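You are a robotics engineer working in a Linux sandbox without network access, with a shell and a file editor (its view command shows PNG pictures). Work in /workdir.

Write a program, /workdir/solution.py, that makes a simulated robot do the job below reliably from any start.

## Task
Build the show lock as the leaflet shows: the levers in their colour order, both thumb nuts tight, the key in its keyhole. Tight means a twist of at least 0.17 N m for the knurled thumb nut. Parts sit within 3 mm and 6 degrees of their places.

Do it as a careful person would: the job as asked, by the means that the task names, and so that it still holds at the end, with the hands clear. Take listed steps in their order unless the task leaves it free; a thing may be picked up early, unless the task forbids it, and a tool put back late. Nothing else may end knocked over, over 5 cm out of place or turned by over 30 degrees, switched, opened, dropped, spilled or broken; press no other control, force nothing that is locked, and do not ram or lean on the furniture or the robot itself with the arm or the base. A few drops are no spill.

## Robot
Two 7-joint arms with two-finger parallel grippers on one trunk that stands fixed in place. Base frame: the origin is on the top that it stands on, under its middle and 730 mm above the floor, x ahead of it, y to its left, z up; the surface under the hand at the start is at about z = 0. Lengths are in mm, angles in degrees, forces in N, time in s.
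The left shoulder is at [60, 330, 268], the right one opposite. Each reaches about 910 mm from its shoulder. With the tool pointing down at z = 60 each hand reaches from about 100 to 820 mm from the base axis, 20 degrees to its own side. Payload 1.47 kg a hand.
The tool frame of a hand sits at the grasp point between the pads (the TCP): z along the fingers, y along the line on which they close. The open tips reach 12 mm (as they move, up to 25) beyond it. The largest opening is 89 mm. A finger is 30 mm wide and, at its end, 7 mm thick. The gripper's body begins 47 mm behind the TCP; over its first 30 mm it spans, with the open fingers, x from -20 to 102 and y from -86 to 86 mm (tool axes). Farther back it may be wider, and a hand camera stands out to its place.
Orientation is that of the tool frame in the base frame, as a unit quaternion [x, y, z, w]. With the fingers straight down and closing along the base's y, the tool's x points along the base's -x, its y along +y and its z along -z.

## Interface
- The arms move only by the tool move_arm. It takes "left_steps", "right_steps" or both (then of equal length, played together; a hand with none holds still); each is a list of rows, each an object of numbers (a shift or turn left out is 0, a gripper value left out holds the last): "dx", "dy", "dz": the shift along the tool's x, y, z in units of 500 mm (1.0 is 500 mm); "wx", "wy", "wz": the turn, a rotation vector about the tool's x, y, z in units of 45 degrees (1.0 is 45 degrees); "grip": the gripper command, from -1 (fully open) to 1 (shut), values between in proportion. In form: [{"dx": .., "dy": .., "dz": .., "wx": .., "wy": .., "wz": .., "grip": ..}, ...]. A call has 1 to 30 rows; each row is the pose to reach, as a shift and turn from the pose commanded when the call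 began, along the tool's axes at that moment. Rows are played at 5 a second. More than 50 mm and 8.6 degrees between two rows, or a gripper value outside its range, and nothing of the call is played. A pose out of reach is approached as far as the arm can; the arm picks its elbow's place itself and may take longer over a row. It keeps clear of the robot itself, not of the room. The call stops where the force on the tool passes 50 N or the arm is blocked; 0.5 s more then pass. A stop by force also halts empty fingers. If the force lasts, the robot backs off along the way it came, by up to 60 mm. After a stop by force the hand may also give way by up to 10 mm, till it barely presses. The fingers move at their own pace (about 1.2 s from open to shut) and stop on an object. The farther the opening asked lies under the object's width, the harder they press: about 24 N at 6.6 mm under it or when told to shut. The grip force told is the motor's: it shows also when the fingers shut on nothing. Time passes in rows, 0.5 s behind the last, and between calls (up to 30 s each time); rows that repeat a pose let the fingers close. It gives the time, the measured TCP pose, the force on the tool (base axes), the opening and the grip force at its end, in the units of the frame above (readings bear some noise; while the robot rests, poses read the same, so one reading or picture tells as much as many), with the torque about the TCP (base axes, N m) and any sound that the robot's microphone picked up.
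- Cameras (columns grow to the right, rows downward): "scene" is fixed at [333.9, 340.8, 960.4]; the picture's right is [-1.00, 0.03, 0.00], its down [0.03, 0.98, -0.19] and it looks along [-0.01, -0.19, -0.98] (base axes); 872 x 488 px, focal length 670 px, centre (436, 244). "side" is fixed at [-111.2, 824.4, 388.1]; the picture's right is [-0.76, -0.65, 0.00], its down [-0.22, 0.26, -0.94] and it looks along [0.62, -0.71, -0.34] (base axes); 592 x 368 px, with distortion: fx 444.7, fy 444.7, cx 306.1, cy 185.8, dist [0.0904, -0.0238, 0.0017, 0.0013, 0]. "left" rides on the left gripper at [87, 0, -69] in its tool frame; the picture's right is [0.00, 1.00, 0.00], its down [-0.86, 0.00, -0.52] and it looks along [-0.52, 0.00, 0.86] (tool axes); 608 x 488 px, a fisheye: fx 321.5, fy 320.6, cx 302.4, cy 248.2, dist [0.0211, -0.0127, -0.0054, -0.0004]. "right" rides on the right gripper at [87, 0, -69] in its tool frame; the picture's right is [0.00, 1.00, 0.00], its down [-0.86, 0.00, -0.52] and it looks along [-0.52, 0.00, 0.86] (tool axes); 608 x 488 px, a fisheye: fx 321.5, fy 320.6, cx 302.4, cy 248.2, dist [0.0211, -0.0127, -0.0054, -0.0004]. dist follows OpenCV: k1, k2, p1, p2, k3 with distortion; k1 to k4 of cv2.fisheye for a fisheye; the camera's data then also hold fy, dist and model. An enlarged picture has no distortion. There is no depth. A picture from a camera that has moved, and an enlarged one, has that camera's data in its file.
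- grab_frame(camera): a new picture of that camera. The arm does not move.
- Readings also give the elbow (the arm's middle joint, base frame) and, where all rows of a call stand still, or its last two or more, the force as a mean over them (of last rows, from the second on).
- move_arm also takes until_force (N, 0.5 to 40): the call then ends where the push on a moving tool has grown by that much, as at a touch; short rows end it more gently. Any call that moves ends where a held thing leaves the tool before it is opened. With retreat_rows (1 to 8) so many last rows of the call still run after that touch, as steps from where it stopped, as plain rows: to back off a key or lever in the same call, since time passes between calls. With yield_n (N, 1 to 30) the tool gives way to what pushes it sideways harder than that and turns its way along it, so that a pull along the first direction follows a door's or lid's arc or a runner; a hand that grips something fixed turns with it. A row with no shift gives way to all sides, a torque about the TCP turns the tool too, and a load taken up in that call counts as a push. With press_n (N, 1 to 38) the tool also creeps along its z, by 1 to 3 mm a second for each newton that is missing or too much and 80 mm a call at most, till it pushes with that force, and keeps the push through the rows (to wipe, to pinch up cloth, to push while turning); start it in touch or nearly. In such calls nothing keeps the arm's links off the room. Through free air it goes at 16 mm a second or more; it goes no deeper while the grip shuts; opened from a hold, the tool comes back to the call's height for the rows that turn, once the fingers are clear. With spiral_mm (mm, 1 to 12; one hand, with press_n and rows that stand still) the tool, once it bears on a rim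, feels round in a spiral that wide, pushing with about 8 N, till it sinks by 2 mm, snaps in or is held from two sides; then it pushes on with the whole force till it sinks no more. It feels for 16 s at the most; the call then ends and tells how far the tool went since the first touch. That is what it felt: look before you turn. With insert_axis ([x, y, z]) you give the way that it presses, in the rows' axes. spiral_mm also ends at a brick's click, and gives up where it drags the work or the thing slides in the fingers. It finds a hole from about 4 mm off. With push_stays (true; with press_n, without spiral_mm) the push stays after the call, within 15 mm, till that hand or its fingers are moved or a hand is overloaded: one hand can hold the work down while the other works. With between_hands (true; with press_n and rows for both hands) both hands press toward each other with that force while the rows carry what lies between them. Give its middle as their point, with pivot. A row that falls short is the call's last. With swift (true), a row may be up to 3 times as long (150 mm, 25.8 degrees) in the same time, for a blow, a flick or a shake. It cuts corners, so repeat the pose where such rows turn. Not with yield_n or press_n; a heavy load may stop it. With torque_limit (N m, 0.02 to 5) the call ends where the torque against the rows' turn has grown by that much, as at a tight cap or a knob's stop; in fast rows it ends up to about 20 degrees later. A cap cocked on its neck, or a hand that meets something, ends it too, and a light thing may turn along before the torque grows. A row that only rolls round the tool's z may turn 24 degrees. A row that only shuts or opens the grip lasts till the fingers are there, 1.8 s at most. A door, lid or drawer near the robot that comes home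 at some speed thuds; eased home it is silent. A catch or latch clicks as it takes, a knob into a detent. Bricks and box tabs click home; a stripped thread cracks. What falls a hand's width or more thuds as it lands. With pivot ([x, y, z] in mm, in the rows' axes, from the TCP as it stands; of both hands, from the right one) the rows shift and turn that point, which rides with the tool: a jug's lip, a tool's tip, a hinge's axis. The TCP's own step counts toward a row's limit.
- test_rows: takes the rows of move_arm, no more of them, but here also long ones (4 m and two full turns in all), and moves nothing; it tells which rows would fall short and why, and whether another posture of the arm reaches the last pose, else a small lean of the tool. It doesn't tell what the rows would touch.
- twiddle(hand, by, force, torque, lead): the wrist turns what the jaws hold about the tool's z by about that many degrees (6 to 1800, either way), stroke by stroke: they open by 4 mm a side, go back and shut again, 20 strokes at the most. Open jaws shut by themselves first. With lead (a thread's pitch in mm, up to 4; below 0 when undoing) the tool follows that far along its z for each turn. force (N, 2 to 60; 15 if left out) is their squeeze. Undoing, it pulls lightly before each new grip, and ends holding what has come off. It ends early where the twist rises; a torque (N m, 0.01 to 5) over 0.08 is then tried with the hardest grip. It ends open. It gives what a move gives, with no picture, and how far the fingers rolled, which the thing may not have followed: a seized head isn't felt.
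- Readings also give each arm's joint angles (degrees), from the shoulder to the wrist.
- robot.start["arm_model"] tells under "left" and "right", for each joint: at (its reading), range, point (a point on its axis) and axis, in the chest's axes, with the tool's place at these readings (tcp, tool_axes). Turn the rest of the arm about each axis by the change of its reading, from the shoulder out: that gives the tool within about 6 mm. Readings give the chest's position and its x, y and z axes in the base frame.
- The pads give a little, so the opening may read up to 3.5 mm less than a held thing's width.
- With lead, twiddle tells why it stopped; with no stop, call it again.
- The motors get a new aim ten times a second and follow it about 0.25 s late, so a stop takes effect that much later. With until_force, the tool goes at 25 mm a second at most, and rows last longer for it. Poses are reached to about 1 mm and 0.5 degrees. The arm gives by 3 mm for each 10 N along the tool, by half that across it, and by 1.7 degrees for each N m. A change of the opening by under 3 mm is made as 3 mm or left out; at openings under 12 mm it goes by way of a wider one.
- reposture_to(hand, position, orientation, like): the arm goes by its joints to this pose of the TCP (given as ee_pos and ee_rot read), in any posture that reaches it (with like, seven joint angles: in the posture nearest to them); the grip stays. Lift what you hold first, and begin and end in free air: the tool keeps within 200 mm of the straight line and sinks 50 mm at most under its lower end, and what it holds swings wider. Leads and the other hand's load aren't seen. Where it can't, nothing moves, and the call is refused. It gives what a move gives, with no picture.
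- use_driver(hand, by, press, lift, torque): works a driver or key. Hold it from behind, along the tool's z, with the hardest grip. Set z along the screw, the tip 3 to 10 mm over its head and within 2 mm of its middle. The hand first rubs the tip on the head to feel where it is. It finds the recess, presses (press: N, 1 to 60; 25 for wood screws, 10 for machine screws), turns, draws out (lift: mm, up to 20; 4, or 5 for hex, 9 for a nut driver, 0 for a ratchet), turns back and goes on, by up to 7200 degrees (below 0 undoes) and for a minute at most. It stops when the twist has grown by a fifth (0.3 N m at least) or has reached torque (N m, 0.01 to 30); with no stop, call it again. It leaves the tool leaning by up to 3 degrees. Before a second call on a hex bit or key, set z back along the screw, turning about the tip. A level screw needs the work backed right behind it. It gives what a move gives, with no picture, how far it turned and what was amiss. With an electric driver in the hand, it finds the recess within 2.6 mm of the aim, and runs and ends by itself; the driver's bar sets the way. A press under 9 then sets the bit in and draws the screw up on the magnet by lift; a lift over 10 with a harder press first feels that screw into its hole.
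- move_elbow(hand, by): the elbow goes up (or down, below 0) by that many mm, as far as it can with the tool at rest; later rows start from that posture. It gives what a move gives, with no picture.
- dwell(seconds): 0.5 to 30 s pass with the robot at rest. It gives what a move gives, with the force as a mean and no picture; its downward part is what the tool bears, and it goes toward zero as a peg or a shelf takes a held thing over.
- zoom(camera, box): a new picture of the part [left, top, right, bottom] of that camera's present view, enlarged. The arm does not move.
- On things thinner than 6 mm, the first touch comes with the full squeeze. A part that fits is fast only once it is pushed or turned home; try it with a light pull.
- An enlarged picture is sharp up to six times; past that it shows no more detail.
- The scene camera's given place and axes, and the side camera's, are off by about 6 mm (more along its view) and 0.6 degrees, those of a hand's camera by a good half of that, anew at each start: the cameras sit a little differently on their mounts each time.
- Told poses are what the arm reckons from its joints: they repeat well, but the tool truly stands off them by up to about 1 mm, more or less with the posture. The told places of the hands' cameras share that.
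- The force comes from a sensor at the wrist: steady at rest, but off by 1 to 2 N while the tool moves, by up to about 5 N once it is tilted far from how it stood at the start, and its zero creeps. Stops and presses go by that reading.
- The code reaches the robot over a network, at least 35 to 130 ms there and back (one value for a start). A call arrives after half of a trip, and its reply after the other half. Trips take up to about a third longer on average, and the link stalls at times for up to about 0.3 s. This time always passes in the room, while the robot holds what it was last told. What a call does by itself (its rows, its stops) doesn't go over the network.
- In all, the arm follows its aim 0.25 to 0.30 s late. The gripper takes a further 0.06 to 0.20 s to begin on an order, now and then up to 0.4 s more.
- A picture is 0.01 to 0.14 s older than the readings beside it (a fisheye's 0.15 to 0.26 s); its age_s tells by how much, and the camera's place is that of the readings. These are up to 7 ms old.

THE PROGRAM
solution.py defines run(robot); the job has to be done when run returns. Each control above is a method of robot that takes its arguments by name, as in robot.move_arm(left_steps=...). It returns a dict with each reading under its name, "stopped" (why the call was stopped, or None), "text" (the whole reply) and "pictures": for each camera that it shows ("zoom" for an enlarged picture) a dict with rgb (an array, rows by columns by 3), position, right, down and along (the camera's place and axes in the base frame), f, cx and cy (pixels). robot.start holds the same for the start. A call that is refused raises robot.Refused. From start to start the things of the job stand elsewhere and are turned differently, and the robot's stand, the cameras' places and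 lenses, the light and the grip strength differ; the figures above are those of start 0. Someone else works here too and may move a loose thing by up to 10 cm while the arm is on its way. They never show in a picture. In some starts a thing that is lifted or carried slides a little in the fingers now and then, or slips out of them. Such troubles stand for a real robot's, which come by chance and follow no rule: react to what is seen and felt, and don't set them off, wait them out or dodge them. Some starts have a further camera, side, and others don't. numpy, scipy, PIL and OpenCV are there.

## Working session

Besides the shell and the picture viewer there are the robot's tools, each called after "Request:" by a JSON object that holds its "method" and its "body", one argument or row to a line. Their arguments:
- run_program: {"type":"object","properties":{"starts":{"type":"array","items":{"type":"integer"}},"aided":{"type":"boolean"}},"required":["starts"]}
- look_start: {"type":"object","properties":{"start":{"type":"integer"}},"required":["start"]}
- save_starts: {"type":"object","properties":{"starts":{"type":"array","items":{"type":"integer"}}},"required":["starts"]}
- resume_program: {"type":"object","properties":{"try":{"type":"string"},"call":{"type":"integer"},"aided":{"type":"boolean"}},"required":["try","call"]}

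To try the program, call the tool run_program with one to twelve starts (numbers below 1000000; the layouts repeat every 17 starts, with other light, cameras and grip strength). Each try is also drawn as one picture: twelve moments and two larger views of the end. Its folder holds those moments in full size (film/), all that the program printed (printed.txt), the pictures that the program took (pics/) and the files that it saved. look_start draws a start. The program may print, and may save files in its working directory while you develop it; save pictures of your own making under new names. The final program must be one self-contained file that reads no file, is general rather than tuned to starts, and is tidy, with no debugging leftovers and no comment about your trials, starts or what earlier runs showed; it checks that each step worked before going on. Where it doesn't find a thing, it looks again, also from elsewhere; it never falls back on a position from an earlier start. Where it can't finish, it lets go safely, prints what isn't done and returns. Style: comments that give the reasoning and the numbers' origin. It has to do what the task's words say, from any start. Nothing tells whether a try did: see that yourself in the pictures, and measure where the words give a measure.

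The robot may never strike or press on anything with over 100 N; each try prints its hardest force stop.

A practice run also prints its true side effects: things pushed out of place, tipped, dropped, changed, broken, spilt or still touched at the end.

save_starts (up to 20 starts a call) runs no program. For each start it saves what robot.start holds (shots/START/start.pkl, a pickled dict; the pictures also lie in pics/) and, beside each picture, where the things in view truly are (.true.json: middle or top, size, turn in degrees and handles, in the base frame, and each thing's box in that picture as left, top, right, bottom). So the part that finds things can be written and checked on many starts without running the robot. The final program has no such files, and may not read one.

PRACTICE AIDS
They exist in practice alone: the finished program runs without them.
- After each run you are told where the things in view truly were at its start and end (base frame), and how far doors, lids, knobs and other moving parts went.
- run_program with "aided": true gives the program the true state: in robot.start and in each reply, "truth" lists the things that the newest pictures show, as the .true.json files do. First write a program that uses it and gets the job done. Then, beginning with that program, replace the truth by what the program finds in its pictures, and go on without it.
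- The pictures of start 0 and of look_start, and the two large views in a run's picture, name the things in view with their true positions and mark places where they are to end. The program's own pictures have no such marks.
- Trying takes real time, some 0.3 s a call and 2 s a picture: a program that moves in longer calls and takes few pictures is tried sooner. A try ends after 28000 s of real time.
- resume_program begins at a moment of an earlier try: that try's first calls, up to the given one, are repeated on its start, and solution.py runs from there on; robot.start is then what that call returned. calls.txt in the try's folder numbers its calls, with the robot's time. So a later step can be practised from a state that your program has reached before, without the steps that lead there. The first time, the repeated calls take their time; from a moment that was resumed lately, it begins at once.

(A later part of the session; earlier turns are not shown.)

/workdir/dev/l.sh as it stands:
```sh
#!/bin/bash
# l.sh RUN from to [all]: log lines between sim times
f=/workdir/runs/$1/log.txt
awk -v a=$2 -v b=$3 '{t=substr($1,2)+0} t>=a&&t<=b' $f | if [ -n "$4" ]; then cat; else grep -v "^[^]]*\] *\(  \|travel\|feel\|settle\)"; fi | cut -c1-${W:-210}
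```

```bash
cd /workdir && W=250 dev/l.sh 026_start116 1190 1262 all | grep -v "test:\|fit " | cut -c1-250| tail -22; W=200 dev/l.sh 026_start116 925 957 all | grep "test:" | sed 's/.*test://' | sed 's/[0-9]\+/N/g' | sort | uniq -c | sort -rn | head -4;  W=200 dev/l.sh 026_start116 880 957 all | grep -v "test:" | tail -8 | cut -c1-200; grep -h "=== nut (13[0-9]" runs/0*/log.txt | grep -v drag | cut -c1-170
```

```text
[1192s c1293] find nut (136.8,380.4,0.0 y-75.6 l0.0)
[1200s c1295] travel left [ 55. 400. 330.   0.] J [-58. -16.   2. 116.   1.  79.  -0.] elbow [ 47. 305. 564.]
[1203s c1296]    reposture_to {'hand': 'left', 'position': [289.43057454041843, 657.6608177155967, 330.0], 'like': [-150, 44, 121, 113, -37, 94, 33], 'orientation': [0.8870108331782218, 0.46174861323503374, -5.431374888303681e-17, 2.827394806045066e-
[1205s c1299] travel right [-25. 400. 330. -90.] J [-28. -15.   2. 116.   1.  79.  89.] elbow [  38. -316.  565.]
[1206s c1300]    reposture_to {'hand': 'right', 'position': [422.52311481465995, -499.04730469627975, 330.0], 'like': [-25.0, -20, 0, 120, 0, 75, np.float64(90.0)], 'orientation': [-0.5372996083468239, 0.8433914458128857, 3.2900112277253217e-17, 5.16
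[1208s c1302] travel left [ 55. 400. 330.  -0.] J [-149.   45.  122.  113.  -38.   94.   34.] elbow [-80. 465. 493.]
[1211s c1303]    reposture_to {'hand': 'left', 'position': [289.43057454041843, 657.6608177155967, 330.0], 'like': [-55.0, -20, 0, 120, 0, 75, np.float64(-0.0006779416704887353)], 'orientation': [0.8870135649400552, 0.4617433655314761, -5.43139161552
[1213s c1305] plan === nut (136.8,380.4,0.0 y-75.6 l0.0) left cost 10.1 gap 33.0 pick [ 34. 101.  30.   6.  -0. -25.  -0.] RELAY w23
[1218s c1307] travel left [ 35. 129. 137.   5.] J [-47. -44.  10. 167.   6.  82.  -3.] elbow [-49. 201. 514.]
[1224s c1312] feel left 0.19 off [0.03 0.09 0.19 0.13 0.1  0.12] F [0.5, 0.1, 0.0]
[1226s c1313] settle [-0.25  0.48 -0.08  0.28  0.04  0.08]
[1228s c1315] look_at_held nut change [-0.95 -0.48  0.1   0.1   1.01 -0.54] gap 23.6
[1232s c1317]    move_arm {} | stops so far: 1, the hardest at 50 N stopped in row 3 (left hand): the force on the tool passed its limit at 50 N (the readings are from after the stop); the commanded pose is now the measured one [140.8, 385.3, 29.4] F
[1232s c1317] fall_short TROUBLE the left arm has fallen short of its goal
[1232s c1317] PRINT Another attempt is needed: the left arm has fallen short of its goal.
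[1236s c1320]    move_arm {} | stops so far: 2, the hardest at 70 N stopped in row 4 (left hand): the force on the tool passed its limit at 70 N (the readings are from after the stop); the commanded pose is now the measured one [141.4, 385.3, 29.1] F
[1236s c1320] fall_short TROUBLE the left arm has fallen short of its goal
[1240s c1322] free_place (200.0,140.0,0.0 y180.0 l0.0)(200.0,140.0,0.0 y180.0 l0.0)
[1249s c1324] travel left [-55. 276. 138. -11.] J [ 32.  -9.  24. 140.   0.  74. -10.] elbow [ 49. 311. 565.]
[1254s c1326]    move_arm {'until_force': 4.0} | stops so far: 2, the hardest at 70 N stopped in row 12 (left hand): TOUCH line, as far along as the tool got [205.0, 131.1, 29.4] F [0.4, -0.1, 0.3] M [0.02, 0.05, 0.0] gap 22.9
[1254s c1326] feel left 1.36 off [ 0.48  0.59  1.29 -0.15  0.16  0.06] F [0.4, -0.1, 0.3]
[1259s c1328] recover done
     25  left hand would fall short: row N, N, N, N, N (row N: the arm would meet the robot's body; short by N.N
     13  right hand would fall short: row N, N, N, N, N (row N: the arm would meet the robot's body; short by N.
     13  left hand would fall short: row N, N, N, N (row N: the arm would meet the robot's body; short by N.N mm 
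      1  right hand would fall short: row N, N, N, N, N, N, N, N, N, N, N, N, N, N (row N: the arm is st
[897s c605]    reposture_to {'hand': 'left', 'position': [289.43057454041843, 657.6608177155967, 330.0], 'like': [-150, 44, 121, 113, -37, 94, 33], 'orientation': [0.8870108331782218, 0.46174861323503
[900s c608] travel right [-25. 400. 330. -12.] J [-20. -15.  -4. 116.  -1.  79.  13.] elbow [  33. -324.  564.]
[901s c609]    reposture_to {'hand': 'right', 'position': [422.52311481465995, -499.04730469627975, 330.0], 'like': [-25.0, -20, 0, 120, 0, 75, np.float64(11.845630433970626)], 'orientation': [0.94875
[902s c611] travel left [ 55. 399. 330.  -0.] J [-149.   46.  122.  113.  -38.   94.   34.] elbow [-81. 466. 492.]
[905s c612]    reposture_to {'hand': 'left', 'position': [289.5659262206543, 657.5660017743801, 330.0], 'like': [-54.976328563830016, -20, 0, 120, 0, 75, np.float64(0.1511801193563258)], 'orientation'
[944s c752] travel left [ 55. 400. 331.   0.] J [-59. -15.   3. 116.   0.  80.  -0.] elbow [ 49. 306. 565.]
[947s c753]    reposture_to {'hand': 'left', 'position': [289.43057454041843, 657.6608177155967, 330.0], 'like': [-150, 44, 121, 113, -37, 94, 33], 'orientation': [0.8870108331782218, 0.46174861323503
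[956s c775] plan === nut (136.9,380.1,0.0 y2.2 l0.1) NONE
[731s c646] plan === nut (136.0,380.4,0.0 y3.4 l0.0) NONE
[778s c739] plan === nut (136.3,380.6,0.0 y155.7 l0.0) left cost 10.8 gap 33.0 pick [ 34. 100.  30.   6.   0. -25.  -0.] RELAY w23
[956s c775] plan === nut (136.9,380.1,0.0 y2.2 l0.1) NONE
[1154s c1177] plan === nut (136.0,380.7,0.0 y-80.8 l0.0) NONE
[1213s c1305] plan === nut (136.8,380.4,0.0 y-75.6 l0.0) left cost 10.1 gap 33.0 pick [ 34. 101.  30.   6.  -0. -25.  -0.] RELAY w23
```

```bash
cd /workdir && wc -l src/*.py && ls runs | tail -5
```

```text
    36 src/00_head.py
    62 src/10_geometry.py
   182 src/20_shapes.py
    75 src/25_parts.py
   186 src/30_vision.py
    34 src/35_colour.py
   293 src/40_arm.py
   151 src/45_job.py
   214 src/50_table.py
   380 src/60_bench.py
   217 src/65_plan.py
   437 src/70_build.py
  2267 total
026_start119
026_start120
026_start121
026_start122
026_start123
```

```bash
cd /workdir && cat src/70_build.py
```

```text
# ---------------------------------------------------------------------------------------
# Building
# ---------------------------------------------------------------------------------------

TWIST = 0.2    # N m; a little more than the 0.17 asked for
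ATTEMPTS = 30  # for each part; fewer if the same thing keeps going wrong
SETBACKS = 6   # in all


def misplacement(part, T):
    """How far (mm, degrees) a pose in the case is from the part's place."""
    centre = part.shape.centre
    spin = wrap(yaw_of(T) - yaw_of(part.seat), part.period) if part.period else 0
    return np.linalg.norm(apply(T, centre) - apply(part.seat, centre)), np.hypot(spin, lean_of(T))


def in_place(part, T):
    """The task allows 3 mm and 6 degrees; a quarter of that is left for errors of measuring."""
    distance, turn = misplacement(part, T)
    return distance < 2.25 and turn < 4.5 and lean_of(T) < 3


def on_its_way(part, T):
    """Whether a part at this pose in the case can be got home without lifting it again."""
    if part.shape is LATCH:
        return (np.abs(between(part.seat @ pose(8), T)) < (10, 2.5, 2.5, 8, 5, 5)).all()
    if part.shape is NUT:
        return lean_of(T) < 10 and (np.abs((T - part.seat)[:3, 3]) < (2.5, 2.5, 16)).all()
    if part.shape is LEVER:
        return (np.abs(between(part.seat @ pose(-21), T @ pose(-21))) < (2, 2, 1.5, 5, 5, 12)).all()
    return in_place(part, T)


class Builder(Planner):
    # --- handling

    def check_grip(self, arm, part, grip):
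        # The pads give, so the opening may read up to 3.5 mm less than the width.
        if not max(grip.width - 4.5, 1) < arm.gap < grip.width + 2.5:
            raise Trouble(f"the fingers do not hold the {part.name} as they should")

    def reach_down(self, arm, part, T):
        arm.move(T @ pose(z=-50))
        if arm.feel(T @ pose(z=-6), stride=5) > 3:
            raise Trouble(f"the fingers met something above the {part.name}")
        arm.settle(T)

    def come_to(self, part, plan):
        """Hovers by the part and measures it; False if the plan no longer holds."""
        arm, planned = plan.arm, part.pose
        self.use(arm)
        arm.set_gap(plan.gap)
        arm.travel(hover(planned @ plan.grip.pose))
        arm.rest()
        if not self.look_at_loose(arm, part):
            part.pose = None
            return False
        T = part.pose @ plan.grip.pose
        part.failed.append(T)
        return np.abs(between(planned, part.pose)).max() < 12 and self.can_work(arm, part, T, plan.gap)

    def take(self, part, plan):
        arm, grip, T = plan.arm, plan.grip, part.pose @ plan.grip.pose
        part.fumbles += 1
        self.reach_down(arm, part, T)
        tips = apply(T, hand_points(grip.width))[:, 2].min() - part.shape.lowest(part.pose)
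        if part.shape in (LEVER, KEY) and -1 < tips < 2:
            # So thin a part leaves no margin for the arm's own error: the tips feel for its bed.
            arm.set_gap(grip.width + SNUG)
            arm.feel(raised(arm.pose, -1.5 - tips), force=3, stride=0.7)
        arm.set_gap(0)
        held = grip._replace(pose=inv(part.pose) @ arm.pose)
        self.check_grip(arm, part, held)
        # A pinch may hide the part, but to be set down elsewhere it need not be measured.
        with suppress(*[Trouble] * (plan.target is None)):
            held = self.look_at_held(arm, part, held, lifted=False)
        self.held, part.last_seen, part.pose = held, apply(part.pose, part.shape.centre), None
        off, up, away = lift(part, arm.pose)
        arm.run(arm.line(off, 6) + arm.line(up, start=off) + arm.line(away, start=up))
        self.check_grip(arm, part, self.held)
        part.failed.pop()
        part.fumbles = 0

    def drag(self, part, goals):
        """Draws a part along under the shut fingers, whose rubber holds better than its bed."""
        for goal in goals:
            if plan := self.plan_drag(part, goal):
                break
        else:
            part.pose = None
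            raise Trouble(f"no arm can get at the {part.name}")
        arm, shift, part.fumbles = plan.arm, goal @ inv(part.pose), 0
        if self.come_to(part, plan):
            T = part.pose @ plan.grip.pose
            part.last_seen, part.pose = apply(goal, part.shape.centre), None
            arm.move(T @ pose(z=-50))
            arm.feel(T @ pose(z=2), stride=5)
            arm.play([arm.pose] * 3 + arm.line(shift @ arm.pose, 4), np.inf, press_n=4)
            self.withdraw(arm)

    def slide_case(self):
        """Gets the case away from the left foot, close to which neither arm works well."""
        plan, shift = self.plan_slide()
        if plan:
            arm = plan.arm
            arm.set_gap(plan.gap)
            arm.travel(hover(self.case.pose @ plan.grip.pose))
            arm.rest()
            self.measure_case(arm.look())
            self.reach_down(arm, self.case, self.case.pose @ plan.grip.pose)
            arm.set_gap(0)
            self.check_grip(arm, self.case, plan.grip)
            hold, self.case_slid = inv(arm.pose) @ self.case.pose, True
            # It slides at about 11 N.
            arm.feel(pose(*shift) @ arm.pose, force=22, stride=4)
            self.note(self.case, arm.pose @ hold)
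            arm.set_gap(plan.gap)
            self.withdraw(arm)
            arm.rest()
            self.measure_case(arm.look())
        self.case_slid = True

    def withdraw(self, arm):
        clear = arm.pose @ pose(z=-30)
        arm.run(arm.line(clear, 10) + arm.line(hover(arm.pose), start=clear))

    def let_go(self, arm):
        arm.set_gap(self.held.width + SNUG)
        self.held = None
        self.withdraw(arm)

    def put_down(self, arm, part):
        T, resting = self.free_place(arm, part)
        tool = T @ self.held.pose
        arm.travel(hover(tool))
        arm.move(raised(tool, 30))
        arm.feel(raised(tool, -1.5), stride=3)
        self.note(part, resting)
        self.let_go(arm)

    def measure(self, arm, part, slack):
        """Measures part and case from one spot, so that the camera's errors cancel.

        Low in the case less of the part shows, so there a change within slack counts as none.
        """
        arm.rest()
        self.check_grip(arm, part, self.held)
        seen, corners = self.look_at_held(arm, part, self.held), part.shape.corners
        if np.abs(apply(self.held.pose @ inv(seen.pose), corners) - corners).max() > slack:
            self.held = seen
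        slide = between(part.ending.grip.pose, self.held.pose)
        if part is not self.key and (np.abs(slide[[0, 2]]).max() > 4.5 or abs(slide[4]) > 8):
            raise Trouble(f"the {part.name} has slid too far in the fingers")
        self.measure_case(arm.look(), [(part.shape, arm.pose @ inv(self.held.pose))])

    def insert(self, arm, part, target):
        """Lowers the held part into the case until it is down at its place."""
        def tool(height):
            return self.case.pose @ raised(target, height) @ self.held.pose

        def height():
            return (arm.pose - tool(0))[2, 3]

        above = part.entry - target[2, 3]
        arm.travel(tool(max(above + 45, CARRY - 20 - tool(0)[2, 3])))
        self.measure(arm, part, 0)
        arm.move(tool(above + 15))
        arm.feel(tool(above), stride=4)
        # Fingers that reach below a lever must stop short of the next; it drops the rest.
        end = max(-1.5, 0.5 - apply(self.held.pose, hand_points(self.held.width))[:, 2].min())
        down = max(0, end) + part.snag / 2 + 0.3
        if part.shape is NUT:
            # It slips 5 mm onto its stud before the thread begins.
            end, down = STUD_TOP - 8 - target[2, 3], STUD_TOP - 2 - target[2, 3]
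        # Bevels need a firmer push, but that would turn a long part in the fingers.
        push = 10 if part.shape.radius < 25 else 4
        part.failed.append(tool(0))
        # The camera looks along the tool's x, and so judges that direction worst.
        for attempt, (dx, dy) in enumerate(((0, 0), (0, 0), (1, 0), (-1, 0), (0, 1), (0, -1))):
            self.measure(arm, part, 0.3 if attempt else 1.0)
            arm.settle(pose(*tool(0)[:3, :2] @ (dx, dy)) @ tool(above))
            for force in (4, push, push):
                before = height()
                arm.feel(raised(arm.pose, end - before), force)
                if not end + 2.5 < height() < before - 0.5:
                    break
            if height() < down:
                part.failed.pop()
                return self.check_grip(arm, part, self.held)
            arm.move(raised(arm.pose, above - height()), 8)
        raise Trouble(f"the {part.name} does not go in")

    def push_latch(self, arm, part):
        """Slides the latch home with the edge of the shut fingers."""
        start, home = (self.case.pose @ part.seat @ pushing(part.ending.grip, out)
                       for out in (LATCH_OUT + 5, 0))
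        arm.set_gap(0)
        arm.travel(hover(start))
        self.reach_down(arm, part, start)
        arm.feel(home, force=8)
        part.pose = part.seat
        arm.move(start, 10)
        self.withdraw(arm)

    def comb(self, arm, part):
        """Lines up all the levers on the pivot, by closing the fingers to just over their width."""
        def tool():
            T = self.case.pose @ part.seat @ part.ending.grip.pose
            return raised(T, FLOOR + 3.5 + tip_reach(31) - T[2, 3])

        # 39 mm is all that fits beside the latch. It takes in levers up to 5 degrees out.
        arm.set_gap(39)
        arm.travel(hover(tool()))
        arm.rest()
        self.measure_case(arm.look())
        arm.settle(raised(tool(), RIM - FLOOR))
        arm.feel(raised(arm.pose, FLOOR - RIM), force=3)
        arm.set_gap(31.5)
        arm.set_gap(37)
        part.pose = part.seat
        self.withdraw(arm)

    def steady(self, arm):
        """Just let go, the key would rock and might stay leaning toward its bit.

        Fingers that stand 0.7 mm clear of its bow bring it to rest upright.
        """
        self.held = None
        arm.set_gap(31)
        arm.set_gap(27)
        arm.call("dwell", seconds=1.5)
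        arm.set_gap(36)
        self.withdraw(arm)

    def tighten(self, arm, part):
        """Runs the nut down its stud, some six turns, until the wrist feels the twist."""
        def twiddle(by, torque):
            return arm.call("twiddle", hand=arm.side, by=by, torque=torque, lead=1.0)["stopped"]

        if not self.held:
            # The nut is on its stud already, so the fingers only have to get round it again.
            arm.set_gap(part.ending.grip.width + 1.5 * SLACK)
            arm.travel(hover(self.where(part) @ part.ending.grip.pose))
            arm.rest()
            self.measure_case(arm.look())
            self.reach_down(arm, part, self.where(part) @ part.ending.grip.pose)
        self.held = None
        for _ in range(6):
            if stopped := twiddle(1800, TWIST):
                break
        if not any(words in (stopped or "") for words in ("torque asked", "too hard")):
            raise Trouble(f"the nut did not get tight ({stopped})")
        # The wrist's reading chatters by about as much as is asked for. One more stroke, up to
        # twice the twist or until the pads slip on the knurl, leaves no doubt.
        twiddle(150, 2 * TWIST)
        self.withdraw(arm)

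    # --- the steps of the leaflet

    def bring(self, part):
        """Takes the part into the case, or at least to a better place on the table."""
        if part.pose is None:
            self.find(part)
        T = inv(self.case.pose) @ part.pose
        if part.ending and on_its_way(part, T):
            if part.shape is LEVER and misplacement(part, T)[1] > 5:
                return self.drag(part, [self.case.pose @ part.seat])
            part.pose, part.seated = T, True
            return self.use(part.ending.arm)
        if part.shape is COVER and np.linalg.norm(T[:2, 3]) > 100:
            self.audit()
        try:
            plan = self.plan(part) if part.fumbles < 3 else None
        except OutOfReach:
            if self.case_slid or any(p.shape is COVER for p in self.done):
                raise
            return self.slide_case()
        if plan is None:
            return self.drag(part, self.ways_out(part))
        if not self.come_to(part, plan):
            return
        self.take(part, plan)
        if plan.target is None:
            return self.put_down(plan.arm, part)
        self.insert(plan.arm, part, plan.target)
        part.pose, part.seated = plan.target, True
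        if part is self.key:
            self.steady(plan.arm)
        elif part.shape is not NUT:
            self.let_go(plan.arm)

    def inspect(self, part):
        """Where the part is in the case, if it can be seen. Bad news has to be seen twice."""
        arm, seen = self.active, None
        arm.rest()
        for _ in chain([None], self.look_round(apply(self.where(part), part.shape.centre), 200)):
            self.measure_case(arm.look())
            found = self.look_at_seated(arm, part)
            if found is not None and (in_place(part, found) or seen is not None):
                return found
            seen = seen if found is None else found
        return seen

    def verify(self, part):
        """Whether the part is seen to be in its place."""
        seen = self.inspect(part)
        if seen is not None and in_place(part, seen):
            part.pose = seen
            return True
        part.last_seen = apply(self.where(part), part.shape.centre)
        # A nut that stands too high is turned further, and a key that leans is put in afresh.
        if seen is not None and part is self.key:
            part.pose, part.seated = self.case.pose @ seen, False
        elif seen is None or part.shape is not NUT:
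            part.pose, part.seated = None, False
        return False

    def audit(self):
        """Whatever fell into the case or was drawn out of it may have upset the parts on top."""
        next(self.look_round(apply(self.case.pose, CASE.centre), 220), None)
        for part in self.done:
            if part.shape is not BOLT and part not in self.levers[:-1] and not self.verify(part):
                self.done.remove(part)
                raise Setback(f"the {part.name} is no longer in its place")

    def install(self, part):
        """One attempt at a part; True once it is seen to be in its place."""
        if not part.seated:
            self.bring(part)
        if not part.seated:
            return False
        if part.shape is LATCH:
            self.push_latch(self.active, part)
        if part.shape is NUT:
            self.tighten(self.active, part)
        # The last lever hides the others, which may have been turned a little meanwhile.
        if part.shape is LEVER and (part is self.levers[-1] or misplacement(part, part.pose)[1] > 2):
            self.comb(self.active, part)
        if not self.verify(part):
            raise Trouble(f"the {part.name} is not to be seen in its place")
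        return True

    def back_off(self, part):
        """Gets the hand up, whatever has happened. It only opens if that drops nothing."""
        arm = self.active
        arm.call("dwell", seconds=1.0)
        if self.held and arm.gap < 1:
            part.last_seen = apply(arm.pose @ inv(self.held.pose), part.shape.centre)
            self.held, part.pose, part.seated = None, None, False
        if not self.held and arm.readings[arm.side + "_grip_force"] > 1:
            arm.set_gap(arm.gap + SNUG)
        # Close to the robot's own body, a leaning hand may only get out along its fingers.
        for back in (0, 40):
            T = arm.pose @ pose(z=-back)
            with suppress(Trouble):
                if arm.pose[2, 3] < CARRY - 20:
                    arm.run(arm.line(T, 15) + arm.line(raised(T, CARRY - T[2, 3]), 15, T))

    def recover(self, part):
        """Ends with the case found and the hands empty."""
        self.back_off(part)
        if self.case_lost:
            self.find_case()
        if self.held:
            self.put_down(self.active, part)

    def persist(self, action, part):
        """Tries until the action succeeds, starting afresh after any trouble."""
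        self.current, troubles, troubled = part, Counter(), False
        for _ in range(ATTEMPTS):
            try:
                if troubled:
                    self.recover(part)
                troubled = False
                if action(part):
                    return
            except Trouble as trouble:
                troubled = True
                troubles[str(trouble)] += 1
                if troubles[str(trouble)] > ATTEMPTS / 5:
                    raise
                print(f"Another attempt is needed: {trouble}.")
        raise Trouble(f"{ATTEMPTS} attempts at the {part.name} have failed")

    def get_bearings(self, case):
        if case.pose is None:
            self.survey([case], 1)
        if case.pose is None:
            raise Trouble("the case is nowhere to be seen")
        self.use(self.left)
        self.survey([self.block, *self.parts[:-1]], 6)
        # The empty case shows the most edges, so the other camera is calibrated now as well.
        self.use(self.right)
        return True

    def make_room(self, case):
        # With its middle nearer than this, the case's nearest places are at the arms' limits.
        if not self.case_slid and np.linalg.norm(case.pose[:2, 3] - self.left.shoulder[:2]) < 230:
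            self.slide_case()
        return True

    def assemble(self):
        for _ in range(SETBACKS):
            try:
                for part in self.parts:
                    if part not in self.done:
                        self.persist(self.install, part)
                        self.done.append(part)
                return
            except Setback as setback:
                print(f"A step has to be done again: {setback}.")
        raise Trouble("the parts do not stay in their places")

    def stand_down(self):
        """Sets down whatever is still held, if need be just where it is, and clears the hands."""
        arm = self.active
        with suppress(Trouble):
            self.recover(self.current)
        with suppress(Trouble):
            if self.held:
                arm.feel(raised(arm.pose, -arm.pose[2, 3]), stride=5)
                self.let_go(arm)
        with suppress(Trouble):
            self.park(self.active)


def run(robot):
    builder = Builder(robot)
    try:
        builder.persist(builder.get_bearings, builder.case)
        builder.persist(builder.make_room, builder.case)
        builder.assemble()
        print("The lock is built.")
    except Trouble as trouble:
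        missing = ", ".join(part.name for part in builder.parts if part not in builder.done)
        print(f"Giving up: {trouble}. Not done: {missing}.")
    builder.stand_down()
```

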